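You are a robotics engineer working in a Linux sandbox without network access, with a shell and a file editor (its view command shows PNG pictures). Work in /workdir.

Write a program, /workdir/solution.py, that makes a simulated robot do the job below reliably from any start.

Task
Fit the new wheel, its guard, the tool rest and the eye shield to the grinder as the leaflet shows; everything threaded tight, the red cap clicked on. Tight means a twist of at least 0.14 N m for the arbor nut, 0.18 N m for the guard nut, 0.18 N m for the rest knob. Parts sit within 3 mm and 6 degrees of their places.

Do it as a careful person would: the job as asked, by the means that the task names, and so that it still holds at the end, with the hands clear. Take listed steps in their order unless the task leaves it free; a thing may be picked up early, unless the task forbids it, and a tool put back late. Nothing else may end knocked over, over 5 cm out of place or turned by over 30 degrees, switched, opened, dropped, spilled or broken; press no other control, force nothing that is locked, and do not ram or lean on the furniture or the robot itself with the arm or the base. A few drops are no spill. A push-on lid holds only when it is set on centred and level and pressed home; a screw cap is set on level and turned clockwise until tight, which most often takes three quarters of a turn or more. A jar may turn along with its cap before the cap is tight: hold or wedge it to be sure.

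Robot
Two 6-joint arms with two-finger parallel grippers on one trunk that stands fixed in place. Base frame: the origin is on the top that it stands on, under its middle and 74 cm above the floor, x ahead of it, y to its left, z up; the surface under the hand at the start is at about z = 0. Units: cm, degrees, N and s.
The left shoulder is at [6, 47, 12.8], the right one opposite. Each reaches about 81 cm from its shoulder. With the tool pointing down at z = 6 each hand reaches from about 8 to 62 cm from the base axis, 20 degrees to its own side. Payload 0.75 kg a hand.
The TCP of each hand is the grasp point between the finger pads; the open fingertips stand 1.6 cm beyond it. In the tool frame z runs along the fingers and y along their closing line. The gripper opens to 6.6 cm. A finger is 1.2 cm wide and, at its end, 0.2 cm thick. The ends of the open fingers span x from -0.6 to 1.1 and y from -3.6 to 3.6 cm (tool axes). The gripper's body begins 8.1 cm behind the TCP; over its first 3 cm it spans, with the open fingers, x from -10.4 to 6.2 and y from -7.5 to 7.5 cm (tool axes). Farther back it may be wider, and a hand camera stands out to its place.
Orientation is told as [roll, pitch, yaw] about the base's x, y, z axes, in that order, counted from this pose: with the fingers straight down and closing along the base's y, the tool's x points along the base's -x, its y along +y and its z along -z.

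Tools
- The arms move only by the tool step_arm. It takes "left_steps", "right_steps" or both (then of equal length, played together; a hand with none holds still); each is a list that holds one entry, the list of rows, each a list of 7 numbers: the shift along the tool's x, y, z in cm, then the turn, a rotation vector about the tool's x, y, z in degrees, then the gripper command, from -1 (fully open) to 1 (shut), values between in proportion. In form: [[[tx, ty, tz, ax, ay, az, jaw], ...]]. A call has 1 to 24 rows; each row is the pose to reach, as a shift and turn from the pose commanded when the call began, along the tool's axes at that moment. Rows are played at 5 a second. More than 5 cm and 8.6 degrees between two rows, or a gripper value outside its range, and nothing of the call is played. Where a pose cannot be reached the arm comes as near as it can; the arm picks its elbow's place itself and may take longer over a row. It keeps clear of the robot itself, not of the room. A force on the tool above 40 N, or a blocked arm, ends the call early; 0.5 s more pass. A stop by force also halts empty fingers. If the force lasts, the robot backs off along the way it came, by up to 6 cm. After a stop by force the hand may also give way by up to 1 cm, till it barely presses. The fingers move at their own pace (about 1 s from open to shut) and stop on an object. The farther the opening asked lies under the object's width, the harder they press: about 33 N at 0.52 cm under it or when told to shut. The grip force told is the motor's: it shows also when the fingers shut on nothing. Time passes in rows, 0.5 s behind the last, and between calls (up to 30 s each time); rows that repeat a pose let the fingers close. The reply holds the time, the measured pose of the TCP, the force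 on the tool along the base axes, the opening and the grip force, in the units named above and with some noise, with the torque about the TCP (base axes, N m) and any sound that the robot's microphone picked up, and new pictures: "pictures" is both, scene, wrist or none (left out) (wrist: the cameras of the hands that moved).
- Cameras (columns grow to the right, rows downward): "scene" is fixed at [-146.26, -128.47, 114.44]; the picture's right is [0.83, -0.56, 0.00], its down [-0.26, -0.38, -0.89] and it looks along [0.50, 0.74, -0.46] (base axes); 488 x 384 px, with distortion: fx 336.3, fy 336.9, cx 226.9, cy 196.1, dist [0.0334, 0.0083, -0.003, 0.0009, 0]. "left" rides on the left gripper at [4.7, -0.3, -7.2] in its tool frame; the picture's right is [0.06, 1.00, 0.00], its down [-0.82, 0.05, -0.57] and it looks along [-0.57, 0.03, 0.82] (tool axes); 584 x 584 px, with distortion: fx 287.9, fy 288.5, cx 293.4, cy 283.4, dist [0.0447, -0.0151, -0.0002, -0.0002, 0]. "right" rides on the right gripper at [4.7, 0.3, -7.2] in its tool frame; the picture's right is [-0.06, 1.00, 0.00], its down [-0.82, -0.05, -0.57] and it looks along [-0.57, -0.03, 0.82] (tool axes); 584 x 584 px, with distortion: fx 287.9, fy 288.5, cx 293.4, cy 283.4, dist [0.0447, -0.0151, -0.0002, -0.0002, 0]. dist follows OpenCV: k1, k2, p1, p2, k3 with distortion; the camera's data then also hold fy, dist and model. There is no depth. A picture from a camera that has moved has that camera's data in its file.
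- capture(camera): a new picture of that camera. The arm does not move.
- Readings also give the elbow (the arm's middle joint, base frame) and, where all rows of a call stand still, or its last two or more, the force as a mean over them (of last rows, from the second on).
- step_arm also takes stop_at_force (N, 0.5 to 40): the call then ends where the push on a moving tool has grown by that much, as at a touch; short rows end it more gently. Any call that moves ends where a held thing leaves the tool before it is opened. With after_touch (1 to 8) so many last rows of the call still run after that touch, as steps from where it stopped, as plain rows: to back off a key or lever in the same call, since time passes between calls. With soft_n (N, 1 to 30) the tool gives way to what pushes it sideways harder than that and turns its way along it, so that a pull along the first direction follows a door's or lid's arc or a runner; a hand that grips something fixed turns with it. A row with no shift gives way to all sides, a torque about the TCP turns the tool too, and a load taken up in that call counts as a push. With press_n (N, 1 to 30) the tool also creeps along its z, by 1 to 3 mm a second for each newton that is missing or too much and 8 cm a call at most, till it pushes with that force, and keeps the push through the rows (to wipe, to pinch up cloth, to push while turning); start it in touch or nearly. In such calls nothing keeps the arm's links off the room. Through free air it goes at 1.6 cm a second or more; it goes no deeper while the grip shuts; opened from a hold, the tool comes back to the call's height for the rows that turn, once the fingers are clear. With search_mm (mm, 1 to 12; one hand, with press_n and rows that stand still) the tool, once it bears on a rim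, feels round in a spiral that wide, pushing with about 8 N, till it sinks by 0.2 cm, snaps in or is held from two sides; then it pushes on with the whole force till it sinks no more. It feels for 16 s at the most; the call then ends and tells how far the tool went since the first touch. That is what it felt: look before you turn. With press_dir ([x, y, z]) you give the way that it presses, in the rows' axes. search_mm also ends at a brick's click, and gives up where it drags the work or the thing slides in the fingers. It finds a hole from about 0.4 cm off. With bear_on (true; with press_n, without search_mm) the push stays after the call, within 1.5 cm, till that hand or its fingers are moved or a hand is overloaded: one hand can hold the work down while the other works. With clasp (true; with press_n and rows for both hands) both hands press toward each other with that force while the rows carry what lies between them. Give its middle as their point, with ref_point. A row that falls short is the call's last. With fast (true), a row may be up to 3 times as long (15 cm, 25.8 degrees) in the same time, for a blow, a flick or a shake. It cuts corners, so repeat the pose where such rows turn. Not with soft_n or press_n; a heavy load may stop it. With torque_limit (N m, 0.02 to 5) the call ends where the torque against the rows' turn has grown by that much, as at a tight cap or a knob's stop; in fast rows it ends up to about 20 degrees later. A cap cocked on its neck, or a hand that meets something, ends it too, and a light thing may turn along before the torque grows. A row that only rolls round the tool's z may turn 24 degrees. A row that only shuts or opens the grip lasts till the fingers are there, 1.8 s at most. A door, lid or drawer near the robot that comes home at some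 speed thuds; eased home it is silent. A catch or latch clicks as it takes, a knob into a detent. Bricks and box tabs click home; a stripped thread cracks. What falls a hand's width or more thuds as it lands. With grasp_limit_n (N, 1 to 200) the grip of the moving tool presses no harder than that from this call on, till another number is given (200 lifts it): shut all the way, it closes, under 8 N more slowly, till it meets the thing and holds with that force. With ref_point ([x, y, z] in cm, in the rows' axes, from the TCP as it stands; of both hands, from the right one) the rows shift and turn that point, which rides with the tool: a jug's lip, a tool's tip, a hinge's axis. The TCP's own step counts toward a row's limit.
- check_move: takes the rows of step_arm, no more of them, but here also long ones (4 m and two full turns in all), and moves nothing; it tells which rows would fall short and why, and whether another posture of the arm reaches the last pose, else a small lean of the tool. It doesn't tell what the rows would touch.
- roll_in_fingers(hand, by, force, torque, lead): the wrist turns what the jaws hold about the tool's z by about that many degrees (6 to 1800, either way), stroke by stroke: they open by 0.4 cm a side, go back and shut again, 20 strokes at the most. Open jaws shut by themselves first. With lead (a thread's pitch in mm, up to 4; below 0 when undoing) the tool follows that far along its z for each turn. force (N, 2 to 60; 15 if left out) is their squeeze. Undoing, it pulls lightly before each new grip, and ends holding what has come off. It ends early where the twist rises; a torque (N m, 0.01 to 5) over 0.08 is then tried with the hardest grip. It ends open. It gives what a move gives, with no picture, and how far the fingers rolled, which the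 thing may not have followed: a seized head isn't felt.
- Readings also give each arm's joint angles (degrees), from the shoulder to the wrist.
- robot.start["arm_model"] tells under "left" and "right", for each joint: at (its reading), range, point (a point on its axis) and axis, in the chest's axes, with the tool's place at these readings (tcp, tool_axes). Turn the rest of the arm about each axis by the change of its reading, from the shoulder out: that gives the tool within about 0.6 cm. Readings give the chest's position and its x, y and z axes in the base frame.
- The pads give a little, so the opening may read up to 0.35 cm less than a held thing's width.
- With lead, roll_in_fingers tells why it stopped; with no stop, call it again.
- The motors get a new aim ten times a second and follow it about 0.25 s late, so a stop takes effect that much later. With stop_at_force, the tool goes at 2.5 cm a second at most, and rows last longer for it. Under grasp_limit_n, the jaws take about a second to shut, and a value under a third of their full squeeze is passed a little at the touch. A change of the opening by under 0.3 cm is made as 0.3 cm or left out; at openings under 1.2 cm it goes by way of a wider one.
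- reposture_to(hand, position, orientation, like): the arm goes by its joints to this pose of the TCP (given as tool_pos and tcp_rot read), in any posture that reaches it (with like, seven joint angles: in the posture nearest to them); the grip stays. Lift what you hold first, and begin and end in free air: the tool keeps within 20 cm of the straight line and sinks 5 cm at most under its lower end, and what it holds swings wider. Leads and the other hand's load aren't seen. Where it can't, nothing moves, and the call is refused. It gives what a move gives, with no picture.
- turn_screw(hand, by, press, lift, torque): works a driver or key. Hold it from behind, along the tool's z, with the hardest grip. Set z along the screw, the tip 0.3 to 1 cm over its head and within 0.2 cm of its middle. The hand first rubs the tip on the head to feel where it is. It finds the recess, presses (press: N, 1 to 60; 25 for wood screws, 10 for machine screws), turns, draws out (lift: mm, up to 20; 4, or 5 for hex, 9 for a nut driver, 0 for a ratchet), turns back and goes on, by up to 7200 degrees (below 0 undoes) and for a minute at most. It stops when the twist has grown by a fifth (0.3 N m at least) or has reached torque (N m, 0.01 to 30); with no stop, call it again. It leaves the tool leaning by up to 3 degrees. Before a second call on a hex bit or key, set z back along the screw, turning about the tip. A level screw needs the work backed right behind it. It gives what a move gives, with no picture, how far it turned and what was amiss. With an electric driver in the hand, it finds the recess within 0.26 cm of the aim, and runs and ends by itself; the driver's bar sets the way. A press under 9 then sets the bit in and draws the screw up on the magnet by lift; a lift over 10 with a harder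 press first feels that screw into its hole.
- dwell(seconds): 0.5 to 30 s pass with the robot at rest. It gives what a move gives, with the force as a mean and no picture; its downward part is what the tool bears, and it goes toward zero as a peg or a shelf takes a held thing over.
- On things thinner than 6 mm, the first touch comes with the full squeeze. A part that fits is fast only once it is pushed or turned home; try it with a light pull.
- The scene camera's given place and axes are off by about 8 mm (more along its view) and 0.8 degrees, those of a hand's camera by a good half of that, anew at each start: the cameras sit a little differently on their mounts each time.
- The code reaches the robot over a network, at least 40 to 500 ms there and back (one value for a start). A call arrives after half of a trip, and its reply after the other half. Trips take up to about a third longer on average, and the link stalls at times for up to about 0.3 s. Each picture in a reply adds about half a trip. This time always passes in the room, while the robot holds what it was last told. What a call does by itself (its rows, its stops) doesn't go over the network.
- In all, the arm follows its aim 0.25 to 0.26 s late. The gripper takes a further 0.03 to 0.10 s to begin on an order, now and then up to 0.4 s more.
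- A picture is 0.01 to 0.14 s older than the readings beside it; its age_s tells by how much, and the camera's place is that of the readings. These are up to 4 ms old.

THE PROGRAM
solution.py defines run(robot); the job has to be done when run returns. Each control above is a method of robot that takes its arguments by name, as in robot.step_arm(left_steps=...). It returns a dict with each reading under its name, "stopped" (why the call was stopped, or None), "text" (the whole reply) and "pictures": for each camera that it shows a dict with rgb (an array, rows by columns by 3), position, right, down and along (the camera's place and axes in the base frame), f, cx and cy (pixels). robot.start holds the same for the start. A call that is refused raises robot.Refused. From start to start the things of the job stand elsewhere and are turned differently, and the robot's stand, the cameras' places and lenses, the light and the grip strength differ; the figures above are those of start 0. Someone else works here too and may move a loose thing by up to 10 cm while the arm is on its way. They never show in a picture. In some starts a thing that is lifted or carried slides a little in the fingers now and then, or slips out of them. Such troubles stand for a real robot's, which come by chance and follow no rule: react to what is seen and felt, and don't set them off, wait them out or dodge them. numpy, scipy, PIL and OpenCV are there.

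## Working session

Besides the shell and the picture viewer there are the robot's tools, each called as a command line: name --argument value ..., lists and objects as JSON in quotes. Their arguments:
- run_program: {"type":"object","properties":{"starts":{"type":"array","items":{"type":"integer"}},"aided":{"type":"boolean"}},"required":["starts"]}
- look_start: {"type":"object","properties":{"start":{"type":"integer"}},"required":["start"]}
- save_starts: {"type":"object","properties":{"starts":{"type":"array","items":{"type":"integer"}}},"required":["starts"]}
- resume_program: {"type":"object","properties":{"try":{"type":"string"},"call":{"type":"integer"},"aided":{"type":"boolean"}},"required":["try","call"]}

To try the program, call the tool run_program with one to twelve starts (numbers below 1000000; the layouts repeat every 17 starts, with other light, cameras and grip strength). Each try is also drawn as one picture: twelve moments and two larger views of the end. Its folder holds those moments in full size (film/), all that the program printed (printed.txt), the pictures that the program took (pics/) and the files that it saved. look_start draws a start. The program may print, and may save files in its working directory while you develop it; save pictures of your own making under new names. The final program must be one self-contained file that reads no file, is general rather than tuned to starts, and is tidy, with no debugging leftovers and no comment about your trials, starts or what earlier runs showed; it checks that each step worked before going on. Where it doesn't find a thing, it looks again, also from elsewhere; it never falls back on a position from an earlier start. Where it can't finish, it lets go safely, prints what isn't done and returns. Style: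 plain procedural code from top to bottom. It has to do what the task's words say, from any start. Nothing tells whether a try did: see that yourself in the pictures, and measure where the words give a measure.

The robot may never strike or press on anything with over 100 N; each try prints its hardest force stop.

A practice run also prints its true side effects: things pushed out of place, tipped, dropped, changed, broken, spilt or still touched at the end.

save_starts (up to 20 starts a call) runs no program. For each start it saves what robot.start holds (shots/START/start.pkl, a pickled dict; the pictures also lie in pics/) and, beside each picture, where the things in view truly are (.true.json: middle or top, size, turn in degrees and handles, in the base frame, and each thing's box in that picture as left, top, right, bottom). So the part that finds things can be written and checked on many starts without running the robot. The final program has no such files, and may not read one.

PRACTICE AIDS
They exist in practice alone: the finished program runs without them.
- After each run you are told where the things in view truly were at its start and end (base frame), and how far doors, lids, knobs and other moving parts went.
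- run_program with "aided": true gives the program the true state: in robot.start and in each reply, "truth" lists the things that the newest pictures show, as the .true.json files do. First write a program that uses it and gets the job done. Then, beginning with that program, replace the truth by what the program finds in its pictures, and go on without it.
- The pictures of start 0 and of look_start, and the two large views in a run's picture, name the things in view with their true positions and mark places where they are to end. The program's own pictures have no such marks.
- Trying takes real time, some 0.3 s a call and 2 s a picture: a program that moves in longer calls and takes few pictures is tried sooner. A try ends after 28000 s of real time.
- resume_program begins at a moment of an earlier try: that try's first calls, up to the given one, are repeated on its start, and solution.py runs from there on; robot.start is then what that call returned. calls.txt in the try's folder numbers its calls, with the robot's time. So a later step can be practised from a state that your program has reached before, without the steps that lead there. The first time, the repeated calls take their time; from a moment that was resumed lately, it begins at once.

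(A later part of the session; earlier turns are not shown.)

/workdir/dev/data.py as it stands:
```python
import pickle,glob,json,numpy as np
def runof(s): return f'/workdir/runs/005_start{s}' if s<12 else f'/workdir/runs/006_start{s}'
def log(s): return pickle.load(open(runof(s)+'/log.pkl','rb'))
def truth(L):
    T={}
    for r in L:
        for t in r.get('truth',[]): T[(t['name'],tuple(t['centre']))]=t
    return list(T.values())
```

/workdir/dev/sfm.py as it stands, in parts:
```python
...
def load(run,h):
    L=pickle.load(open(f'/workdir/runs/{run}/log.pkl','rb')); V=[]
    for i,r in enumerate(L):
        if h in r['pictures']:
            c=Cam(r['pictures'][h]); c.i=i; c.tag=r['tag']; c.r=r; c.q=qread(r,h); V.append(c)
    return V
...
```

run_program --starts '[1012,1013,1014,1015,1016,1017,1018,1020,1021,1023,1026,1027]'

```text
start 1012: the program ran to its end; ended at 2363 s after 694 calls; force stops 0; side effects: none; picture: runs/025_start1012/film.png
truly, at the start (base frame, cm): guard back middle [41.0, 24.3, 0.7], turned -83.0 degrees; shaft collar middle [22.7, 7.7, 0.5], turned -120.0 degrees; wheel flange middle [4.4, 13.8, 0.4], turned -52.0 degrees; wheel bush middle [17.8, 9.8, 0.8], turned 29.0 degrees; new grinding wheel middle [38.2, 44.7, 3.8], turned -80.0 degrees; guard sleeve middle [23.4, 2.0, 2.3], turned -79.0 degrees; guard sleeve middle [31.0, -20.9, 2.3], turned 2.0 degrees; guard sleeve middle [19.5, -43.5, 2.3], turned 145.0 degrees; guard hood middle [40.7, -18.5, 3.1], turned -90.0 degrees; tool rest middle [29.0, -46.2, 2.6], turned 52.0 degrees; spark guard middle [15.1, -28.0, 2.1], turned 144.0 degrees; eye shield middle [25.0, 33.4, 2.4], turned 6.0 degrees; arbor nut middle [51.7, 5.2, 0.6], turned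 -88.0 degrees; guard nut middle [17.4, -34.1, 0.8], turned 10.0 degrees; rest knob middle [23.9, -13.3, 1.3], turned 65.0 degrees; post cap middle [52.0, 25.6, 0.7], turned -100.0 degrees
truly, at the end (base frame, cm): guard back middle [37.1, 2.9, 13.2], turned -90.0 degrees; new grinding wheel middle [35.2, 3.0, 15.5], turned -46.0 degrees; guard sleeve middle [31.9, 10.4, 15.0], turned 140.0 degrees; guard sleeve middle [31.9, -4.3, 15.0], turned -12.0 degrees; guard hood middle [37.2, 3.0, 15.9], turned -90.0 degrees; tool rest middle [26.7, -1.0, 15.1], turned -88.0 degrees; spark guard middle [28.2, 8.5, 14.6], turned -91.0 degrees; eye shield middle [25.2, 7.3, 15.7], turned -90.0 degrees; guard nut middle [31.9, -4.3, 18.4], turned -145.0 degrees; guard nut middle [31.9, 10.4, 18.4], turned -33.0 degrees; rest knob middle [25.9, -2.4, 14.5], turned 139.0 degrees; post cap middle [27.5, 9.2, 18.8], turned -86.0 degrees; peg board middle [31.8, -34.5, 1.4], turned -90.0 degrees; wheel block middle [38.2, 44.6, 1.5], turned -80.0 degrees; swivel head middle [35.0, 74.5, 3.3], turned -90.0 degrees; wheel end leaflet middle [59.3, -26.3, 13.3], turned -90.0 degrees
All parts are fitted.

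start 1013: the program ran to its end; ended at 2243 s after 652 calls; force stops 0; side effects: none; picture: runs/025_start1013/film.png
truly, at the start (base frame, cm): guard back middle [44.1, 24.2, 0.7], turned 12.0 degrees; shaft collar middle [25.1, 31.9, 0.5], turned -176.0 degrees; wheel flange middle [24.9, 24.3, 0.4], turned -95.0 degrees; wheel flange middle [19.5, 5.7, 0.4], turned 139.0 degrees; wheel bush middle [26.2, 17.2, 0.8], turned -100.0 degrees; new grinding wheel middle [40.7, 42.1, 3.8], turned -77.0 degrees; guard sleeve middle [46.9, -33.5, 2.3], turned -58.0 degrees; guard sleeve middle [39.9, -36.6, 3.5], turned 68.0 degrees; guard hood middle [45.7, -18.5, 3.1], turned -90.0 degrees; tool rest middle [24.6, -20.9, 2.6], turned -4.0 degrees; spark guard middle [28.7, -28.2, 2.1], turned -59.0 degrees; eye shield middle [16.7, 35.9, 2.4], turned -116.0 degrees; arbor nut middle [26.6, -13.8, 0.6], turned 79.0 degrees; guard nut middle [29.3, 8.0, 0.8], turned 98.0 degrees; guard nut middle [21.5, -9.6, 0.8], turned 27.0 degrees; guard nut middle [25.1, -36.5, 0.8], turned 95.0 degrees
truly, at the end (base frame, cm): guard back middle [42.2, 3.0, 13.2], turned -90.0 degrees; new grinding wheel middle [40.3, 3.0, 15.5], turned -89.0 degrees; guard sleeve middle [36.9, -4.3, 15.0], turned -132.0 degrees; guard sleeve middle [36.9, 10.4, 15.0], turned -84.0 degrees; guard hood middle [42.2, 3.1, 15.9], turned -90.0 degrees; tool rest middle [31.7, -1.0, 15.1], turned -90.0 degrees; spark guard middle [33.2, 8.5, 14.6], turned -89.0 degrees; eye shield middle [30.1, 7.3, 15.7], turned -90.0 degrees; guard nut middle [36.9, 10.4, 18.4], turned 158.0 degrees; guard nut middle [48.4, 3.0, 18.4], turned 98.0 degrees; guard nut middle [36.9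, -4.3, 18.4], turned 66.0 degrees; rest knob middle [30.9, -2.4, 14.5], turned -42.0 degrees; post cap middle [32.5, 9.2, 18.8], turned -63.0 degrees; wheel block middle [40.7, 42.1, 1.5], turned -77.0 degrees; peg board middle [40.3, -37.5, 1.4], turned -94.0 degrees
All parts are fitted.

start 1014: the program ran to its end; ended at 2573 s after 759 calls; force stops 0; side effects: none; picture: runs/025_start1014/film.png
truly, at the start (base frame, cm): motor bearing middle [9.9, -14.7, 0.6], turned 80.0 degrees; guard back middle [39.3, 15.7, 0.7], turned -83.0 degrees; wheel flange middle [23.1, 26.1, 0.4], turned -36.0 degrees; new grinding wheel middle [33.2, 31.6, 3.8], turned -124.0 degrees; guard sleeve middle [33.3, -55.7, 2.3], turned 42.0 degrees; guard sleeve middle [40.8, -49.6, 2.3], turned -80.0 degrees; guard sleeve middle [43.0, -43.7, 2.3], turned -37.0 degrees; guard hood middle [40.7, -28.5, 3.1], turned -90.0 degrees; tool rest middle [20.9, -37.4, 2.6], turned -81.0 degrees; spark guard middle [23.4, -52.4, 2.1], turned 165.0 degrees; eye shield middle [-0.3, 12.7, 2.4], turned -121.0 degrees; rest knob middle [20.3, -15.9, 1.3], turned -75.0 degrees; post cap middle [20.2, 34.2, 0.7], turned 85.0 degrees; peg board middle [37.0, -44.7, 1.4], turned -79.0 degrees; wheel block middle [33.2, 31.6, 1.5], turned -124.0 degrees; swivel head middle [35.0, 64.5, 3.3], turned -90.0 degrees
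truly, at the end (base frame, cm): guard back middle [37.2, -7.0, 13.2], turned -90.0 degrees; new grinding wheel middle [35.4, -7.1, 15.5], turned -147.0 degrees; guard sleeve middle [31.8, 0.3, 15.0], turned 101.0 degrees; guard hood middle [37.2, -7.0, 15.9], turned -90.0 degrees; tool rest middle [26.7, -11.0, 15.1], turned -93.0 degrees; spark guard middle [28.2, -1.5, 14.6], turned -89.0 degrees; eye shield middle [25.1, -2.7, 15.7], turned -91.0 degrees; guard nut middle [31.9, 0.4, 18.4], turned 166.0 degrees; guard nut middle [43.4, -7.0, 18.4], turned 6.0 degrees; guard nut middle [31.9, -14.3, 18.4], turned -172.0 degrees; rest knob middle [25.9, -12.4, 14.5], turned 6.0 degrees; post cap middle [27.5, -0.8, 18.8], turned -82.0 degrees; peg board middle [37.0, -44.7, 1.4], turned -79.0 degrees; wheel block middle [33.2, 31.6, 1.5], turned -124.0 degrees; swivel head middle [35.0, 64.5, 3.3], turned -90.0 degrees; fork side middle [23.3, 74.7, 0.4], turned -90.0 degrees
All parts are fitted.

start 1015: the program ran to its end; ended at 2164 s after 699 calls; force stops 0; side effects: none; picture: runs/025_start1015/film.png
truly, at the start (base frame, cm): guard back middle [42.2, 27.9, 0.7], turned 94.0 degrees; shaft collar middle [18.7, 35.3, 0.5], turned 80.0 degrees; wheel flange middle [29.0, 34.4, 0.4], turned 139.0 degrees; new grinding wheel middle [38.3, 44.3, 3.8], turned -78.0 degrees; guard sleeve middle [40.9, -39.3, 2.3], turned 7.0 degrees; guard sleeve middle [43.0, -29.8, 2.3], turned -74.0 degrees; guard hood middle [34.2, -15.2, 3.1], turned -100.0 degrees; tool rest middle [17.3, 0.7, 2.6], turned -3.0 degrees; eye shield middle [27.6, 20.0, 2.4], turned 55.0 degrees; arbor nut middle [46.5, 12.8, 0.6], turned 157.0 degrees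; guard nut middle [22.0, -13.3, 0.8], turned 146.0 degrees; guard nut middle [26.0, -33.1, 0.8], turned 52.0 degrees; guard nut middle [31.5, -46.9, 0.8], turned -73.0 degrees; rest knob middle [25.3, 8.3, 1.3], turned 124.0 degrees; post cap middle [18.9, 19.6, 0.7], turned -72.0 degrees; peg board middle [31.8, -34.5, 1.4], turned -90.0 degrees
truly, at the end (base frame, cm): guard back middle [37.2, 3.0, 13.2], turned -90.0 degrees; new grinding wheel middle [35.2, 2.9, 15.5], turned -42.0 degrees; guard sleeve middle [31.9, 10.4, 15.0], turned 97.0 degrees; guard sleeve middle [31.9, -4.3, 15.0], turned 57.0 degrees; guard hood middle [37.2, 3.0, 15.9], turned -90.0 degrees; tool rest middle [26.7, -1.0, 15.1], turned -88.0 degrees; spark guard middle [28.2, 8.5, 14.6], turned -90.0 degrees; eye shield middle [25.2, 7.3, 15.7], turned -90.0 degrees; guard nut middle [31.9, -4.3, 18.4], turned -172.0 degrees; guard nut middle [31.9, 10.3, 18.4], turned -41.0 degrees; rest knob middle [25.9, -2.4, 14.5], turned -145.0 degrees; post cap middle [27.5, 9.2, 18.8], turned -60.0 degrees; peg board middle [31.8, -34.5, 1.4], turned -90.0 degrees; wheel block middle [38.4, 44.3, 1.5], turned -78.0 degrees; wheel end leaflet middle [59.0, -29.5, 13.3], turned -87.0 degrees; swivel head middle [35.0, 74.4, 3.3], turned -90.0 degrees
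All parts are fitted.

start 1016: the program ran to its end; ended at 2156 s after 654 calls; force stops 0; side effects: none; picture: runs/025_start1016/film.png
truly, at the start (base frame, cm): motor bearing middle [29.1, 33.0, 0.6], turned -54.0 degrees; guard back middle [47.2, 19.7, 0.7], turned -31.0 degrees; shaft collar middle [25.5, -6.0, 0.5], turned 132.0 degrees; wheel flange middle [9.1, 27.1, 0.4], turned -61.0 degrees; wheel flange middle [17.0, 10.6, 0.4], turned -165.0 degrees; wheel bush middle [21.9, 4.9, 0.8], turned -173.0 degrees; new grinding wheel middle [36.0, 42.3, 3.8], turned -110.0 degrees; guard sleeve middle [23.4, -42.8, 2.3], turned 167.0 degrees; guard sleeve middle [41.6, -33.4, 2.3], turned 50.0 degrees; guard hood middle [28.4, -17.2, 3.1], turned -177.0 degrees; tool rest middle [24.6, -30.9, 2.6], turned 51.0 degrees; spark guard middle [13.5, -10.5, 2.1], turned -69.0 degrees; eye shield middle [23.4, 24.1, 2.4], turned -136.0 degrees; guard nut middle [26.6, 5.8, 0.8], turned 18.0 degrees; guard nut middle [22.8, 0.3, 0.8], turned -78.0 degrees; rest knob middle [4.1, -22.0, 1.3], turned -3.0 degrees
truly, at the end (base frame, cm): guard back middle [37.2, 3.0, 13.2], turned -90.0 degrees; new grinding wheel middle [35.2, 3.0, 15.5], turned -75.0 degrees; guard sleeve middle [31.9, -4.4, 15.0], turned 41.0 degrees; guard sleeve middle [31.9, 10.3, 15.0], turned 99.0 degrees; guard hood middle [37.1, 3.0, 15.9], turned -90.0 degrees; tool rest middle [26.7, -1.0, 15.1], turned -88.0 degrees; spark guard middle [28.2, 8.5, 14.6], turned -91.0 degrees; eye shield middle [25.2, 7.3, 15.7], turned -90.0 degrees; guard nut middle [31.9, -4.3, 18.4], turned 152.0 degrees; guard nut middle [43.4, 3.0, 18.4], turned -97.0 degrees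; guard nut middle [31.9, 10.4, 18.4], turned 28.0 degrees; rest knob middle [25.9, -2.4, 14.5], turned 34.0 degrees; post cap middle [27.5, 9.2, 18.8], turned -55.0 degrees; wheel block middle [36.0, 42.3, 1.5], turned -110.0 degrees; peg board middle [31.8, -34.5, 1.4], turned -90.0 degrees; swivel head middle [35.0, 74.5, 3.3], turned -90.0 degrees
All parts are fitted.

start 1017: the program ran to its end; ended at 2076 s after 661 calls; force stops 0; side effects: none; picture: runs/025_start1017/film.png
truly, at the start (base frame, cm): motor bearing middle [25.0, -3.5, 0.6], turned 2.0 degrees; guard back middle [49.2, 11.6, 0.7], turned 44.0 degrees; wheel flange middle [13.4, 14.5, 0.4], turned -111.0 degrees; new grinding wheel middle [43.8, 32.7, 3.8], turned -113.0 degrees; guard sleeve middle [27.9, -27.1, 2.3], turned -148.0 degrees; guard sleeve middle [23.0, -43.5, 2.3], turned 90.0 degrees; guard sleeve middle [29.0, -35.3, 2.3], turned -76.0 degrees; guard hood middle [40.3, -24.7, 3.1], turned -92.0 degrees; tool rest middle [26.8, -57.2, 2.6], turned 56.0 degrees; spark guard middle [23.7, -21.6, 2.1], turned -134.0 degrees; eye shield middle [26.4, 31.0, 2.4], turned 22.0 degrees; guard nut middle [13.3, -35.4, 0.8], turned 106.0 degrees; guard nut middle [44.1, -37.5, 0.8], turned 90.0 degrees; rest knob middle [37.8, -39.1, 1.3], turned 52.0 degrees; post cap middle [34.3, 5.7, 0.7], turned 171.0 degrees; peg board middle [31.8, -44.5, 1.4], turned -90.0 degrees
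truly, at the end (base frame, cm): guard back middle [37.2, -6.9, 13.2], turned -90.0 degrees; new grinding wheel middle [35.2, -7.0, 15.5], turned 6.0 degrees; guard sleeve middle [31.9, -14.3, 15.0], turned 125.0 degrees; guard sleeve middle [31.9, 0.3, 15.0], turned -12.0 degrees; guard hood middle [37.1, -7.0, 15.9], turned -90.0 degrees; tool rest middle [26.6, -11.0, 15.1], turned -89.0 degrees; spark guard middle [28.2, -1.5, 14.6], turned -90.0 degrees; eye shield middle [25.2, -2.8, 15.7], turned -89.0 degrees; guard nut middle [31.9, 0.3, 18.4], turned 119.0 degrees; rest knob middle [25.9, -12.4, 14.5], turned 143.0 degrees; post cap middle [27.5, -0.8, 18.8], turned -80.0 degrees; peg board middle [31.8, -44.5, 1.4], turned -90.0 degrees; swivel head middle [35.0, 64.4, 3.3], turned -90.0 degrees; wheel block middle [43.8, 32.7, 1.5], turned -113.0 degrees; fork side middle [23.3, 74.7, 0.4], turned -90.0 degrees; wheel end leaflet middle [59.3, -35.2, 13.3], turned -89.0 degrees
All parts are fitted.

start 1018: the program ran to its end; ended at 2253 s after 716 calls; force stops 0; side effects: none; picture: runs/025_start1018/film.png
truly, at the start (base frame, cm): motor bearing middle [35.7, 25.2, 0.6], turned 110.0 degrees; guard back middle [52.6, 18.9, 0.7], turned -158.0 degrees; wheel bush middle [34.5, 12.0, 0.8], turned 178.0 degrees; new grinding wheel middle [28.1, 27.3, 3.8], turned -92.0 degrees; guard sleeve middle [36.6, -49.1, 2.3], turned -153.0 degrees; guard sleeve middle [44.8, -35.2, 2.3], turned -93.0 degrees; guard hood middle [44.0, -20.4, 3.1], turned -90.0 degrees; tool rest middle [46.8, -47.0, 2.6], turned 66.0 degrees; spark guard middle [16.1, -8.4, 2.1], turned 104.0 degrees; guard nut middle [28.5, -37.3, 0.8],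 turned 20.0 degrees; rest knob middle [26.8, -5.5, 1.3], turned -19.0 degrees; post cap middle [51.4, 41.8, 0.7], turned 123.0 degrees; peg board middle [36.8, -39.5, 1.4], turned -90.0 degrees; wheel end leaflet middle [64.2, -36.7, 13.3], turned -89.0 degrees; wheel block middle [28.1, 27.3, 1.5], turned -92.0 degrees; swivel head middle [40.0, 69.4, 3.3], turned -90.0 degrees
truly, at the end (base frame, cm): guard back middle [42.1, -2.1, 13.2], turned -90.0 degrees; new grinding wheel middle [40.2, -2.0, 15.5], turned -21.0 degrees; guard sleeve middle [36.8, 5.3, 15.0], turned 140.0 degrees; guard sleeve middle [36.9, -9.3, 15.0], turned -110.0 degrees; guard sleeve middle [48.4, -1.9, 15.0], turned -153.0 degrees; guard hood middle [42.2, -1.9, 15.9], turned -90.0 degrees; tool rest middle [31.6, -6.0, 15.1], turned -90.0 degrees; spark guard middle [33.2, 3.5, 14.6], turned -90.0 degrees; eye shield middle [30.1, 2.3, 15.7], turned -91.0 degrees; guard nut middle [36.9, -9.3, 18.4], turned -72.0 degrees; guard nut middle [48.4, -2.0, 18.4], turned 16.0 degrees; guard nut middle [36.9, 5.3, 18.4], turned 71.0 degrees; post cap middle [32.5, 4.2, 18.8], turned 57.0 degrees; peg board middle [36.8, -39.5, 1.4], turned -90.0 degrees; wheel block middle [28.1, 27.3, 1.5], turned -92.0 degrees; swivel head middle [40.0, 69.4, 3.3], turned -90.0 degrees
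All parts are fitted.

start 1020: the program ran to its end; ended at 2196 s after 687 calls; force stops 0; side effects: none; picture: runs/025_start1020/film.png
truly, at the start (base frame, cm): guard back middle [43.6, 15.4, 0.7], turned -164.0 degrees; shaft collar middle [40.6, 32.4, 0.5], turned -14.0 degrees; wheel flange middle [62.3, 29.7, 0.4], turned -133.0 degrees; wheel flange middle [26.5, -2.1, 0.4], turned -116.0 degrees; wheel bush middle [29.3, -15.0, 0.8], turned 111.0 degrees; new grinding wheel middle [25.9, 23.5, 3.8], turned -127.0 degrees; guard sleeve middle [41.0, -34.6, 2.3], turned 60.0 degrees; guard sleeve middle [19.5, -25.2, 2.3], turned -26.0 degrees; guard hood middle [44.9, -22.1, 3.1], turned -91.0 degrees; tool rest middle [22.8, -15.1, 2.6], turned -92.0 degrees; spark guard middle [42.5, -40.0, 2.1], turned 72.0 degrees; eye shield middle [26.8, 44.2, 2.4], turned 16.0 degrees; arbor nut middle [49.9, 1.3, 0.6], turned -168.0 degrees; guard nut middle [27.8, -22.1, 0.8], turned 156.0 degrees; guard nut middle [26.2, 5.5, 0.8], turned -110.0 degrees; guard nut middle [24.9, -28.2, 0.8], turned 100.0 degrees
truly, at the end (base frame, cm): guard back middle [42.2, -2.1, 13.2], turned -90.0 degrees; wheel flange middle [40.3, -2.0, 16.7], turned 167.0 degrees; new grinding wheel middle [40.3, -2.1, 15.5], turned -168.0 degrees; guard sleeve middle [36.9, 5.3, 15.0], turned -106.0 degrees; guard sleeve middle [48.4, -2.0, 15.0], turned -2.0 degrees; guard hood middle [42.2, -1.9, 15.9], turned -90.0 degrees; tool rest middle [31.7, -6.0, 15.1], turned -88.0 degrees; spark guard middle [33.2, 3.5, 14.6], turned -90.0 degrees; eye shield middle [30.1, 2.3, 15.7], turned -91.0 degrees; guard nut middle [48.4, -2.0, 18.4], turned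 113.0 degrees; guard nut middle [36.9, 5.3, 18.4], turned -82.0 degrees; guard nut middle [36.9, -9.3, 18.4], turned -139.0 degrees; rest knob middle [30.9, -7.4, 14.5], turned -43.0 degrees; post cap middle [32.5, 4.2, 18.8], turned 148.0 degrees; peg board middle [36.8, -39.5, 1.4], turned -90.0 degrees; wheel block middle [25.9, 23.4, 1.5], turned -127.0 degrees
All parts are fitted.

start 1021: the program ran to its end; ended at 1952 s after 620 calls; force stops 0; side effects: none; picture: runs/025_start1021/film.png
truly, at the start (base frame, cm): guard back middle [54.8, -9.0, 0.7], turned 126.0 degrees; shaft collar middle [37.8, -7.0, 0.5], turned -57.0 degrees; wheel flange middle [32.1, 3.6, 0.4], turned 97.0 degrees; wheel flange middle [34.3, 15.6, 0.4], turned -145.0 degrees; wheel bush middle [23.3, -20.7, 0.8], turned 78.0 degrees; new grinding wheel middle [49.3, 13.2, 3.8], turned -113.0 degrees; guard sleeve middle [43.5, -71.1, 2.3], turned -9.0 degrees; guard sleeve middle [20.7, -56.3, 2.3], turned -179.0 degrees; guard sleeve middle [28.2, -45.9, 2.3], turned 173.0 degrees; guard hood middle [45.7, -43.5, 3.1], turned -90.0 degrees; tool rest middle [8.0, -33.1, 2.6], turned -176.0 degrees; spark guard middle [29.9, -62.3, 2.1], turned 146.0 degrees; eye shield middle [17.7, -12.7, 2.4], turned -26.0 degrees; arbor nut middle [25.2, -32.6, 0.6], turned -69.0 degrees; guard nut middle [32.9, -43.2, 0.8], turned -89.0 degrees; rest knob middle [20.9, -38.5, 1.3], turned 129.0 degrees
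truly, at the end (base frame, cm): guard back middle [42.1, -22.0, 13.2], turned -90.0 degrees; wheel flange middle [40.3, -21.9, 16.7], turned 163.0 degrees; new grinding wheel middle [40.3, -21.9, 15.5], turned -149.0 degrees; guard sleeve middle [36.9, -14.7, 15.0], turned 31.0 degrees; guard sleeve middle [36.8, -29.3, 15.0], turned -96.0 degrees; guard hood middle [42.1, -22.0, 15.9], turned -90.0 degrees; tool rest middle [31.7, -26.0, 15.1], turned -92.0 degrees; spark guard middle [33.2, -16.4, 14.6], turned -90.0 degrees; eye shield middle [30.1, -17.7, 15.7], turned -90.0 degrees; guard nut middle [36.9, -14.6, 18.4], turned -5.0 degrees; guard nut middle [48.4, -22.0, 18.4], turned 32.0 degrees; guard nut middle [36.9, -29.3, 18.4], turned 171.0 degrees; rest knob middle [30.9, -27.4, 14.5], turned 14.0 degrees; post cap middle [32.5, -15.8, 18.8], turned 103.0 degrees; swivel head middle [40.0, 49.5, 3.3], turned -90.0 degrees; fork side middle [28.3, 59.7, 0.4], turned -90.0 degrees
All parts are fitted.

start 1023: the program ran to its end; ended at 491 s after 170 calls; force stops 3, the hardest at 40 N; side effects: arbor stone is still touched; picture: runs/025_start1023/film.png
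truly, at the start (base frame, cm): guard back middle [40.7, 17.5, 0.7], turned -125.0 degrees; shaft collar middle [24.9, -8.3, 0.5], turned -87.0 degrees; wheel flange middle [23.7, 16.8, 0.4], turned 15.0 degrees; wheel flange middle [4.1, 15.4, 0.4], turned 25.0 degrees; wheel bush middle [16.3, -7.1, 0.8], turned -154.0 degrees; new grinding wheel middle [52.1, 36.1, 3.8], turned -102.0 degrees; guard sleeve middle [23.7, -36.9, 2.3], turned 81.0 degrees; guard sleeve middle [39.4, -45.9, 3.5], turned 52.0 degrees; guard sleeve middle [33.9, -48.0, 2.3], turned -64.0 degrees; guard hood middle [44.9, -23.0, 3.1], turned -89.0 degrees; tool rest middle [25.7, -21.7, 2.6], turned 107.0 degrees; spark guard middle [27.4, -51.9, 2.1], turned -154.0 degrees; eye shield middle [20.8, 33.0, 2.4], turned 31.0 degrees; guard nut middle [30.7, -13.6, 0.8], turned -11.0 degrees; guard nut middle [31.8, -32.3, 0.8], turned -54.0 degrees; guard nut middle [51.1, -37.3, 0.8], turned 163.0 degrees
truly, at the end (base frame, cm): guard back middle [42.2, -2.0, 13.2], turned -90.0 degrees; wheel flange middle [40.3, -1.9, 14.3], turned -8.0 degrees; wheel flange middle [4.1, 15.4, 0.4], turned 25.0 degrees; wheel bush middle [40.3, -1.9, 15.5], turned -130.0 degrees; new grinding wheel middle [22.2, 5.9, 2.7], turned -141.0 degrees; guard sleeve middle [23.7, -36.9, 2.3], turned 81.0 degrees; guard sleeve middle [39.4, -45.9, 3.5], turned 52.0 degrees; guard sleeve middle [33.9, -48.0, 2.3], turned -64.0 degrees; guard hood middle [44.9, -23.0, 3.1], turned -89.0 degrees; tool rest middle [25.7, -21.7, 2.6], turned 107.0 degrees; spark guard middle [27.4, -51.9, 2.1], turned -154.0 degrees; eye shield middle [20.8, 33.0, 2.4], turned 31.0 degrees; guard nut middle [30.7, -13.6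, 0.8], turned -11.0 degrees; guard nut middle [31.8, -32.3, 0.8], turned -54.0 degrees; guard nut middle [51.1, -37.3, 0.8], turned 163.0 degrees; post cap middle [18.3, 1.1, 0.7], turned -46.0 degrees
Not done: wheel, flange, arbor nut, sleeve, sleeve, sleeve, hood, guard nut, guard nut, guard nut, tool rest, knob, spark guard, eye shield, cap.

start 1026: the program ran to its end; ended at 2194 s after 654 calls; force stops 0; side effects: none; picture: runs/025_start1026/film.png
truly, at the start (base frame, cm): motor bearing middle [24.1, 5.9, 0.6], turned -21.0 degrees; guard back middle [47.3, 20.2, 0.7], turned 163.0 degrees; shaft collar middle [19.6, -1.3, 0.5], turned -49.0 degrees; wheel flange middle [8.2, 8.5, 0.4], turned -135.0 degrees; wheel flange middle [33.0, 14.4, 0.4], turned 178.0 degrees; new grinding wheel middle [30.1, 41.5, 3.8], turned -105.0 degrees; guard sleeve middle [36.4, -46.0, 2.3], turned 84.0 degrees; guard hood middle [40.2, -17.6, 3.1], turned -89.0 degrees; tool rest middle [19.7, -17.3, 2.6], turned 131.0 degrees; spark guard middle [29.0, -46.4, 2.1], turned 114.0 degrees; eye shield middle [0.4, 19.6, 2.4], turned -55.0 degrees; arbor nut middle [18.0, 4.8, 0.6], turned -107.0 degrees; guard nut middle [20.5, -10.0, 0.8], turned -58.0 degrees; guard nut middle [27.2, 12.4, 0.8], turned 78.0 degrees; guard nut middle [49.6, 0.0, 0.8], turned -19.0 degrees; rest knob middle [44.8, -31.7, 1.3], turned -131.0 degrees
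truly, at the end (base frame, cm): guard back middle [37.2, 3.0, 13.2], turned -90.0 degrees; new grinding wheel middle [35.3, 3.0, 15.5], turned -69.0 degrees; guard sleeve middle [31.9, 10.4, 15.0], turned 72.0 degrees; guard sleeve middle [31.9, -4.3, 15.0], turned -143.0 degrees; guard hood middle [37.2, 3.0, 15.9], turned -90.0 degrees; tool rest middle [26.7, -1.0, 15.1], turned -89.0 degrees; spark guard middle [28.2, 8.5, 14.6], turned -91.0 degrees; eye shield middle [25.1, 7.3, 15.7], turned -90.0 degrees; guard nut middle [31.9, -4.3, 18.4], turned 171.0 degrees; guard nut middle [31.9, 10.3, 18.4], turned 148.0 degrees; rest knob middle [25.9, -2.4, 14.5], turned -42.0 degrees; post cap middle [27.5, 9.2, 18.8], turned 168.0 degrees; wheel block middle [30.1, 41.5, 1.5], turned -105.0 degrees; peg board middle [31.8, -34.5, 1.4], turned -90.0 degrees; swivel head middle [35.0, 74.4, 3.3], turned -90.0 degrees
All parts are fitted.

start 1027: the program ran to its end; ended at 2240 s after 673 calls; force stops 1, the hardest at 40 N; side effects: none; picture: runs/025_start1027/film.png
truly, at the start (base frame, cm): motor bearing middle [15.5, 10.3, 0.6], turned -127.0 degrees; guard back middle [46.3, 28.7, 0.7], turned 178.0 degrees; shaft collar middle [23.9, 27.0, 0.5], turned -35.0 degrees; wheel flange middle [0.5, 34.7, 0.4], turned -123.0 degrees; wheel flange middle [15.5, 35.3, 0.4], turned 106.0 degrees; wheel bush middle [51.2, 2.0, 0.8], turned 75.0 degrees; new grinding wheel middle [38.0, 42.6, 3.8], turned -72.0 degrees; guard sleeve middle [23.1, -3.1, 2.3], turned 24.0 degrees; guard sleeve middle [25.3, -45.7, 2.3], turned 22.0 degrees; guard sleeve middle [21.0, -26.8, 2.3], turned -168.0 degrees; guard hood middle [37.9,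 -13.8, 3.1], turned -76.0 degrees; tool rest middle [8.4, -17.4, 2.6], turned -115.0 degrees; spark guard middle [20.1, -39.7, 2.1], turned 64.0 degrees; eye shield middle [23.4, 41.6, 2.4], turned -170.0 degrees; arbor nut middle [22.6, 1.5, 0.6], turned 29.0 degrees; guard nut middle [17.6, -12.9, 0.8], turned -17.0 degrees
truly, at the end (base frame, cm): guard back middle [37.1, 3.0, 13.2], turned -90.0 degrees; new grinding wheel middle [35.3, 3.0, 15.5], turned -59.0 degrees; guard sleeve middle [31.9, -4.3, 15.0], turned -68.0 degrees; guard sleeve middle [31.9, 10.4, 15.0], turned 141.0 degrees; guard hood middle [37.1, 3.0, 15.9], turned -90.0 degrees; tool rest middle [26.6, -1.0, 15.1], turned -88.0 degrees; spark guard middle [28.2, 8.5, 14.6], turned -90.0 degrees; eye shield middle [25.1, 7.3, 15.7], turned -91.0 degrees; guard nut middle [43.4, 3.0, 18.4], turned 68.0 degrees; guard nut middle [31.9, -4.3, 18.4], turned 27.0 degrees; guard nut middle [31.9, 10.4, 18.4], turned 121.0 degrees; rest knob middle [25.9, -2.4, 14.5], turned 48.0 degrees; post cap middle [27.5, 9.2, 18.8], turned -148.0 degrees; wheel block middle [38.0, 42.6, 1.5], turned -72.0 degrees; peg board middle [31.8, -34.5, 1.4], turned -90.0 degrees; swivel head middle [35.0, 74.5, 3.3], turned -90.0 degrees
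All parts are fitted.
```

```bash
cd /workdir; python dev/audit.py 025 | cut -c1-230; awk '/===== wheel/{p=1} p' runs/025_start1023/out.txt | grep -v "near\|fits" | cut -c1-200 | head -60
```

```text
## 025_start1012 layout 9 ['END 20 [] 3592']
   0 bearing  down-
   6 flange  down-
   11 hood  close0.38
   15 tool rest  down-
   17 spark guard x2 staged
   19 cap x2 close0.17 search0.87 search0.91
## 025_start1013 layout 10 ['END 20 [] 3531']
   2 collar  raised
   4 bush x2 close0.06 search0.83 search0.8
   6 flange  down-
   9 sleeve  down-
   15 tool rest  down-
   17 spark guard x2 staged
## 025_start1014 layout 11 ['END 20 [] 3834']
   2 collar  raised
   3 flange  down-
   5 wheel x2 staged
   6 flange x2 search0.77 search0.73 down- down- down-
   14 guard nut x2 search0.74 search0.83 close0.38
   17 spark guard x2 staged
   18 eye shield x2 close0.18 search0.79 search0.66
## 025_start1015 layout 12 ['END 20 [] 3485']
   2 collar  raised
   5 wheel  close0.39
   6 flange  down-
   7 arbor nut  down-
   9 sleeve  down-
   11 hood  close0.37
   16 knob x2 staged cost8.08
   17 spark guard x2 staged close0.06 search0.78 search0.68
## 025_start1016 layout 13 ['END 20 [] 3415']
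   1 guard back x2 close0.09 search0.84
   2 collar x2 staged raised
   8 sleeve  down-
   11 hood  close0.34
   15 tool rest  down-
## 025_start1017 layout 14 ['END 20 [] 3179']
   1 guard back x2 staged
   2 collar  raised
   5 wheel x2 staged
   6 flange  down-
   11 hood x2 close0.36 search0.72 close0.39 close0.36
## 025_start1018 layout 15 ['END 20 [] 3474']
   1 guard back x2 close0.05 search0.83
   4 bush  down-
   5 wheel  cost7.88
   6 flange x2 LOST@162 search0.79 search0.8
   17 spark guard x2 staged
## 025_start1020 layout 0 ['END 20 [] 3382']
   2 collar  raised
   3 flange x2 LOST@90 search0.81 search0.75 down-
   4 bush  down-
   5 wheel x2 staged close0.39 close0.29
   8 sleeve  down-
   17 spark guard x2 staged
   19 cap x2 close0.08 search0.86 search0.88
## 025_start1021 layout 1 ['END 20 [] 2949']
   2 collar  raised
   5 wheel x3 staged close0.07 search0.86 close0.39
## 025_start1023 layout 3 ["END 5 ['wheel', 'flange', 'arbor nut', 'sleeve', 'sleeve', 'sleeve', 'hood', 'guard nut', 'guard nut', 'guard nut', 'tool rest', 'knob', 'spark guard'"]
   tail 3 cost7.64 close0.37 close0.37 !step_arm stopped in row 10 (right hand): the arm was blocked@150 search0.82 !force@166 !force@168 !force@170
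## 025_start1026 layout 6 ['END 20 [] 3340']
   0 bearing x2 close0.06 search0.87 search0.77
   2 collar  raised
   9 sleeve  down-
   10 sleeve  !body@275
   17 spark guard x2 staged
## 025_start1027 layout 7 ['END 20 [] 3427']
   2 collar  raised
   6 flange x2 LOST@156 search0.73 search0.76
   8 sleeve  down-
   10 sleeve  down-
   11 hood  close0.37 close0.3
   13 guard nut  !force@409
   17 spark guard x2 staged cost10.93 close0.39 close0.36
121 ===== wheel 7.64 left 20.0 [51.72 36.13  3.  ] l0.0 y36  720 67
125   close 0.37 0.76 [51.84 36.26  3.  ] l0.0 y36 true 
126   close 0.37 0.66 [52.04 36.15  3.  ] l0.0 y36 true 
130 picked F [ 0.6 -0.1 -8.5] T [ 0.06 -0.09  0.02] w 5.08 g 31.5 [ 0.   0.  -0.3] rot [0.  0.3 0. ]
134 measured 0.54 [ 0.05 -0.25 -0.25 -6.48 -0.13  0.07] [39.91 -2.1  18.61] l5.8 y96 true 
134 aim [-0.07 -0.15  3.81] rot [-5.8  0.6  0. ] F [ 10.9 -14.5   1.3] T [ 0.08  0.29 -0.02] w 5.08 g 31.6
139   put [0.07 0.02 0.11] F [0.8 0.  9. ] T [ 0.48  0.06 -0.17] w 5.08 g 32.2
140 ===== wheel 5.84 right -15.0 [24.06 16.    0.  ] l0.0 y108  792 72
144   close 0.63 0.71 [23.88 16.2   0.  ] l0.0 y108 true 
145   close 0.57 0.74 [23.88 16.23  0.  ] l0.0 y108 true 
150   ! step_arm stopped in row 10 (right hand): the arm was blocked; the commanded pose is now the measured one
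157 search wheel [24.04 14.23  0.12] 3 [(0.82, '[24.09 14.02 -0.  ] l0.0 y-0'), (0.24, '[24.65 14.39  3.  ] l0.0 y-0'), (0.22, '[23.99 15.04  3.  ] l0.0 y-0')] true 
157 ===== wheel 4.59 right 15.0 [24.09 14.02 -0.  ] l0.0 y108  844 76
160   close 0.66 0.81 [24.05 14.   -0.  ] l0.0 y108 true 
161   close 0.62 0.71 [24.02 13.99  0.  ] l0.0 y108 true 
165 picked F [-0.2 -1.7 -7.6] T [ 0.09  0.13 -0.02] w 5.11 g 32.3 [ 0.03  0.   -0.14] rot [-0.1 -0.2 -0. ]
166   ! step_arm stopped in row 4 (right hand): the force on the tool passed its limit at 40 N (the readings are from after the stop); the commanded pose is now the measured one
168   ! step_arm stopped in row 4 (right hand): the force on the tool passed its limit at 40 N (the readings are from after the stop); the commanded pose is now the measured one
170   ! step_arm stopped in row 5 (right hand): the force on the tool passed its limit at 40 N (the readings are from after the stop); the commanded pose is now the measured one
170 END 5 ['wheel', 'flange', 'arbor nut', 'sleeve', 'sleeve', 'sleeve', 'hood', 'guard nut', 'guard nut', 'guard nut', 'tool rest', 'knob', 'spark guard', 'eye shield', 'cap'] 877
```

View /workdir/runs/025_start1023/film.png

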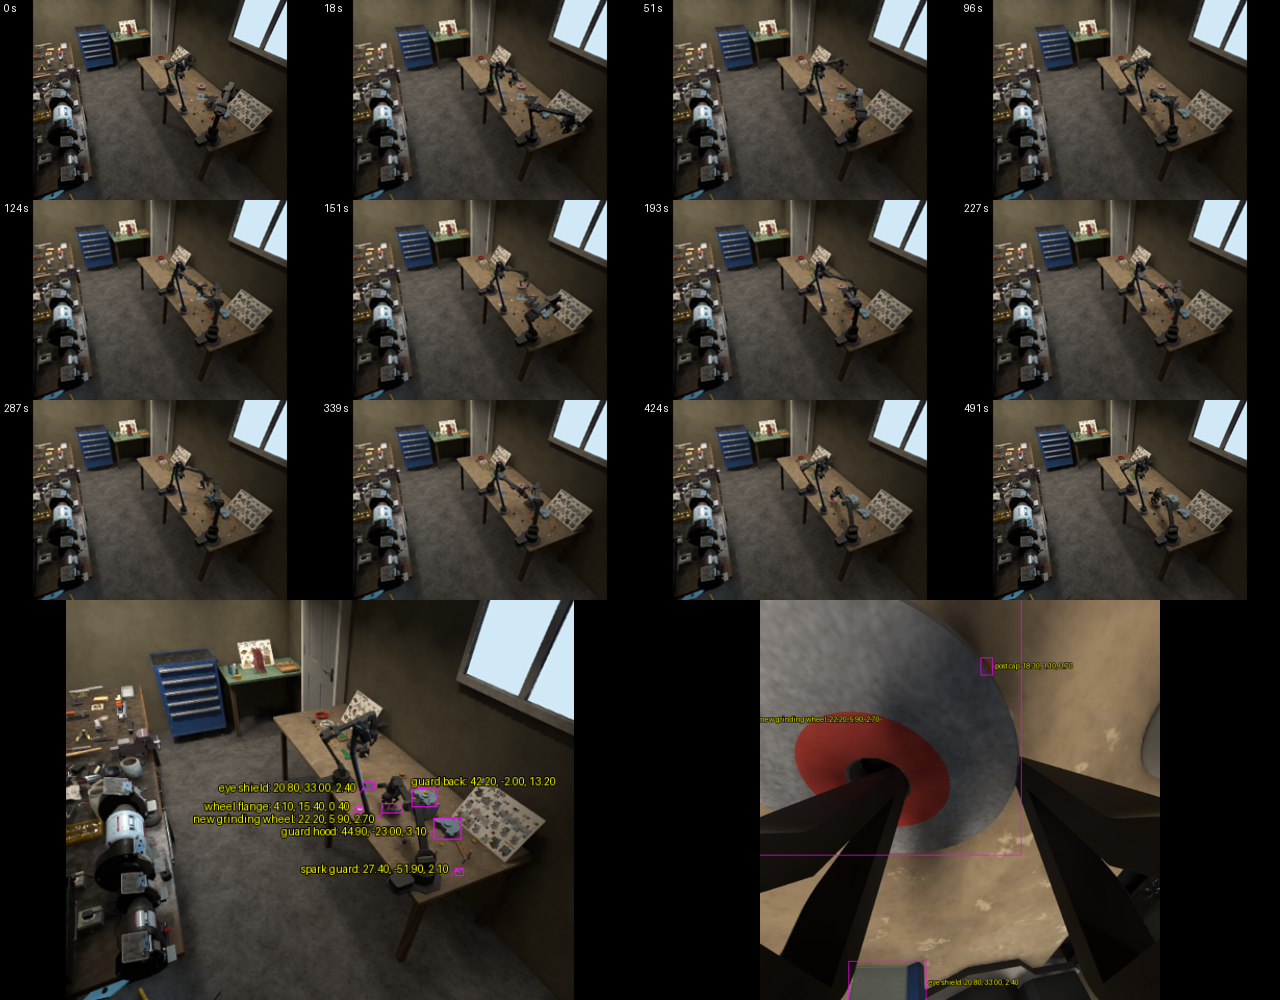

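```bash
cd /workdir; cat > /tmp/c.py <<'E'
exec(open('/workdir/dev/load.py').read())
run,a,b=sys.argv[1],int(sys.argv[2]),int(sys.argv[3])
C=pickle.load(open(f'/workdir/runs/{run}/calls.pkl','rb'))
for i in range(a-1,b):
    n,k,hs,cmd,r=C[i]
    for h in hs or ([k['hand']] if 'hand' in k else []):
        print(i+1,n[:6],h[0],'t',r.get('time'),'q',np.array(r[h+'_joint angles']).round(0),'p',np.array(r[h+'_tool_pos']),'cmd',cmd[h][0],'F',np.array(r[h+'_wrist_force']),'T',np.array(r[h+'_ft_torque']),'w',r[h+'_gripper_width'],(r.get('stopped') or '')[:50])
E
python /tmp/c.py 025_start1023 128 170 | cut -c1-260; sed -n 163,171p runs/025_start1023/calls.txt | cut -c1-300
```

```text
128 step_a l t 373.4 q [   4.   33.    0.   77.   14.   86. -144.] p [49.97 39.16  5.61] cmd [50.09 39.    6.35] F [4.4 0.3 1.8] T [ 0.08  0.09 -0.1 ] w 6.58 
129 step_a l t 375.1 q [   4.   33.    0.   77.   14.   85. -144.] p [49.94 39.13  5.58] cmd [50.09 39.    6.35] F [3.1 0.7 3.5] T [0.06 0.   0.  ] w 5.11 
130 step_a l t 377.9 q [   4.   31.    0.   72.   14.   94. -142.] p [49.83 39.21 10.65] cmd [50.15 39.01 13.63] F [ 0.6 -0.1 -8.5] T [ 0.06 -0.09  0.02] w 5.08 
131 step_a l t 382.3 q [ 54.  39.   0.  32.  11.  91. -30.] p [36.62 -2.45 23.09] cmd [36.41 -2.47 24.5 ] F [-5.3  7.3 -6.5] T [ 0.12  0.25 -0.03] w 5.08 
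132 step_a r t 386.6 q [ 72.  -1.   0. 105. -37.  48.  60.] p [28.32 -7.38 21.09] cmd [28.3  -7.39 21.16] F [0.6 0.8 2.6] T [-0.13  0.06 -0.09] w 6.61 
133 step_a l t 388.1 q [ 55.  37.   0.  39.  11.  87. -30.] p [36.44 -2.26 21.43] cmd [35.98 -1.88 25.33] F [ 10.9 -14.5   1.3] T [ 0.08  0.29 -0.02] w 5.08 
135 step_a l t 391.1 q [ 55.  39.   0.  33.  11.  91. -29.] p [36.38 -2.18 23.14] cmd [36.25 -2.25 24.64] F [ -9.   11.6 -10.5] T [-0.13  0.06 -0.01] w 5.08 
136 step_a r t 395.0 q [ 10. -30.   0. 102.  -1. 108.  -0.] p [ 24.5  -44.22  31.28] cmd [ 24.05 -44.28  31.53] F [5.1 1.7 3. ] T [-0.05 -0.13 -0.06] w 6.61 
137 step_a l t 400.2 q [  50.    8.    0.  114.   13.   66. -138.] p [24.09 19.5   5.95] cmd [24.14 19.45  6.05] F [ 0.4 -0.3 -0.8] T [ 0.3   0.09 -0.04] w 5.08 
138 step_a l t 402.1 q [  50.   11.    0.  116.   13.   62. -139.] p [24.07 19.54  3.64] cmd [24.12 19.49  3.72] F [ 0.6 -1.  -1.1] T [ 0.3   0.07 -0.05] w 5.08 
139 step_a l t 404.0 q [  49.   12.    0.  117.   14.   60. -140.] p [24.07 19.61  2.82] cmd [24.09 19.51  2.71] F [0.8 0.  9. ] T [ 0.48  0.06 -0.17] w 5.08 
140 step_a l t 408.0 q [  48.    7.    0.  111.   12.   70. -139.] p [25.24 19.51  8.53] cmd [25.66 19.29 10.05] F [-0.3  0.3 -4.9] T [-0.11 -0.1   0.  ] w 5.56 
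141 step_a l t 416.7 q [  9. -31.   0. 102.   2. 108.  -4.] p [23.99 43.64 31.3 ] cmd [23.77 43.74 31.92] F [ 1.2 -0.6 -4.7] T [-0.09 -0.14 -0.02] w 6.58 
142 step_a l t 417.7 q [  9. -31.   0. 102.   1. 108.  -3.] p [23.84 43.8  31.37] cmd [23.6  43.9  32.05] F [ 1.2 -0.5 -4.5] T [-0.06 -0.13 -0.01] w 6.58 
143 repost r t 418.6 q [ 10. -31.   0. 102.  -1. 108.  -0.] p [ 24.25 -44.3   31.29] cmd [ 24.05 -44.28  31.53] F [ 1.2  1.1 -0.3] T [ 0.01 -0.06  0.  ] w 6.61 
144 step_a r t 424.3 q [ 73.  53.   0.  35.   8.  80. 145.] p [21.31 13.04  8.33] cmd [21.22 13.4   9.21] F [-1.9 -6.6  0.6] T [-0.14  0.    0.  ] w 6.61 
145 step_a r t 426.4 q [ 74.  57.   0.  34.   7.  76. 145.] p [20.81 14.24  4.58] cmd [20.79 14.55  5.51] F [ -3.9 -13.4  -1. ] T [0.12 0.02 0.03] w 6.61 
146 step_a r t 428.2 q [ 74.  58.   0.  33.   8.  75. 145.] p [20.5  14.51  3.17] cmd [20.59 14.94  4.07] F [ -3.5 -13.5  -0.2] T [-0.07 -0.07 -0.02] w 6.61 
147 step_a r t 429.7 q [ 74.  60.   0.  32.   8.  75. 145.] p [20.65 14.87  2.6 ] cmd [20.79 15.1   3.37] F [0.3 0.3 1.7] T [-0.15  0.1  -0.04] w 6.61 
148 step_a r t 430.9 q [ 74.  60.   0.  33.   8.  75. 145.] p [20.55 14.61  2.25] cmd [20.67 14.68  2.95] F [0.4 1.  0.7] T [ 0.17 -0.03 -0.02] w 6.61 
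149 step_a r t 432.6 q [ 74.  60.   0.  32.   8.  75. 145.] p [20.66 14.56  2.23] cmd [20.67 14.68  2.95] F [-1.9 -5.7  1.8] T [ 0.21 -0.14 -0.03] w 5.21 
150 step_a r t 435.8 q [ 74.  59.   0.  32.   7.  81. 144.] p [20.9  12.72  2.53] cmd [21.39 13.6  11.66] F [ 1.7 10.2  5.8] T [ 0.08 -0.64 -0.24] w 5.21 stopped in row 10 (right hand): the arm was blocke
151 step_a r t 439.6 q [ 73.  58.   0.  25.   7.  90. 145.] p [21.47 11.94  8.04] cmd [21.68 12.14 11.83] F [-0.5  0.6 -3.2] T [ 0.1  -0.08 -0.04] w 5.6 
152 repost r t 440.8 q [ 73.  58.   0.  24.   7.  90. 145.] p [21.49 11.91  8.27] cmd [21.68 12.14 11.83] F [-3.  -8.2 -2.3] T [ 0.13  0.   -0.01] w 5.6 
153 step_a r t 446.0 q [ 10. -31.   0. 102.  -1. 108.   0.] p [ 24.25 -44.18  31.19] cmd [ 23.84 -44.37  31.46] F [3.8 1.2 2.4] T [ 0.06 -0.11  0.02] w 6.58 
154 step_a l t 451.6 q [  52.    8.    0.   85.   -6.   81. -129.] p [33.43 15.   20.43] cmd [33.53 14.62 21.35] F [-4.   5.3 -2.4] T [0.15 0.13 0.  ] w 6.58 
155 step_a l t 452.9 q [  52.    8.    0.   85.   -6.   81. -129.] p [33.44 14.96 20.45] cmd [33.53 14.62 21.35] F [-3.5  5.  -1.6] T [0.12 0.1  0.06] w 6.58 
156 step_a l t 456.2 q [ 53.  -3.   0.  98.  -8.  89. -68.] p [28.04 22.68 20.71] cmd [27.77 23.   21.89] F [ 4.1 -5.8  1.2] T [-0.15 -0.07 -0.05] w 6.58 
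157 step_a l t 459.6 q [ 62.  -8.   0. 104.   2.  95.   0.] p [18.65 21.98 20.89] cmd [18.38 22.2  21.75] F [ 3.6 -4.3  1.4] T [-0.09 -0.12 -0.01] w 6.58 
158 step_a l t 466.2 q [  9. -30.   0. 102.   1. 108.  -3.] p [24.1  43.84 31.17] cmd [23.68 44.01 31.97] F [ 1. -1. -3.] T [-0.05 -0.19 -0.05] w 6.58 
159 repost r t 467.2 q [ 10. -31.   0. 102.  -1. 108.   0.] p [ 24.01 -44.25  31.12] cmd [ 23.84 -44.37  31.46] F [ 1.8 -0.5  1.4] T [0.02 0.05 0.01] w 6.58 
160 step_a r t 472.8 q [ 73.  47.   0.  45.   8.  75. -36.] p [21.02 11.72  8.49] cmd [21.04 12.15  9.38] F [ -2.5 -11.1  -0.8] T [-0.13  0.04 -0.01] w 6.58 
161 step_a r t 475.0 q [ 74.  51.   0.  44.   8.  72. -36.] p [20.72 12.67  4.71] cmd [20.73 13.14  5.69] F [ -3.6 -11.7   0.6] T [-0.13  0.05  0.01] w 6.58 
162 step_a r t 476.7 q [ 74.  52.   0.  45.   8.  70. -36.] p [20.71 12.97  3.31] cmd [20.51 13.24  3.82] F [0.4 0.5 1.8] T [-0.19 -0.01  0.02] w 6.58 
163 step_a r t 478.4 q [ 74.  54.   0.  44.   8.  70. -36.] p [20.54 13.09  2.52] cmd [20.51 13.59  3.42] F [ -2.7 -11.8   0.6] T [-0.07  0.07  0.02] w 6.58 
164 step_a r t 480.2 q [ 74.  54.   0.  43.   8.  70. -36.] p [20.6  13.31  2.5 ] cmd [20.51 13.59  3.42] F [0.8 4.  8.6] T [-0.51 -0.05 -0.04] w 5.11 
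165 step_a r t 483.0 q [ 74.  54.   0.  34.   7.  80. -34.] p [20.48 13.04  7.23] cmd [20.57 13.55 11.63] F [-0.2 -1.7 -7.6] T [ 0.09  0.13 -0.02] w 5.11 
166 step_a r t 484.6 q [ 74.  54.   0.  36.   7.  85. -34.] p [20.04 10.92  6.17] cmd [36.32 -1.7  25.99] F [ 1.4  5.  -2.2] T [-0.15  0.13  0.01] w 5.11 stopped in row 4 (right hand): the force on the to
167 repost r t 486.2 q [ 74.  54.   0.  37.   7.  84. -34.] p [19.99 10.8   5.85] cmd [20.11 11.19  8.18] F [ 2.3  7.9 -1.8] T [-0.18  0.12  0.02] w 5.11 
168 step_a r t 487.8 q [ 74.  53.   0.  40.   7.  89. -33.] p [19.27  8.32  4.56] cmd [ 23.84 -44.37  31.49] F [-1.6 -4.7 -4.3] T [-0.17  0.07 -0.01] w 5.11 stopped in row 4 (right hand): the force on the to
169 repost r t 489.2 q [ 74.  53.   0.  40.   7.  89. -33.] p [19.33  8.27  4.33] cmd [19.37  8.64  6.42] F [ 2.4  7.6 -2.9] T [-0.19  0.2   0.03] w 5.11 
170 step_a r t 490.9 q [ 74.  52.   0.  42.   7.  95. -32.] p [18.74  5.66  5.  ] cmd [ 23.82 -44.36  31.46] F [-2.3 -7.8 -3.9] T [-0.09  0.18  0.  ] w 5.11 stopped in row 5 (right hand): the force on the to
163 478.4 s step_arm
164 480.2 s step_arm
165 483.0 s step_arm
166 484.6 s step_arm
167 486.2 s reposture_to
168 487.8 s step_arm
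169 489.2 s reposture_to
170 490.9 s step_arm
```

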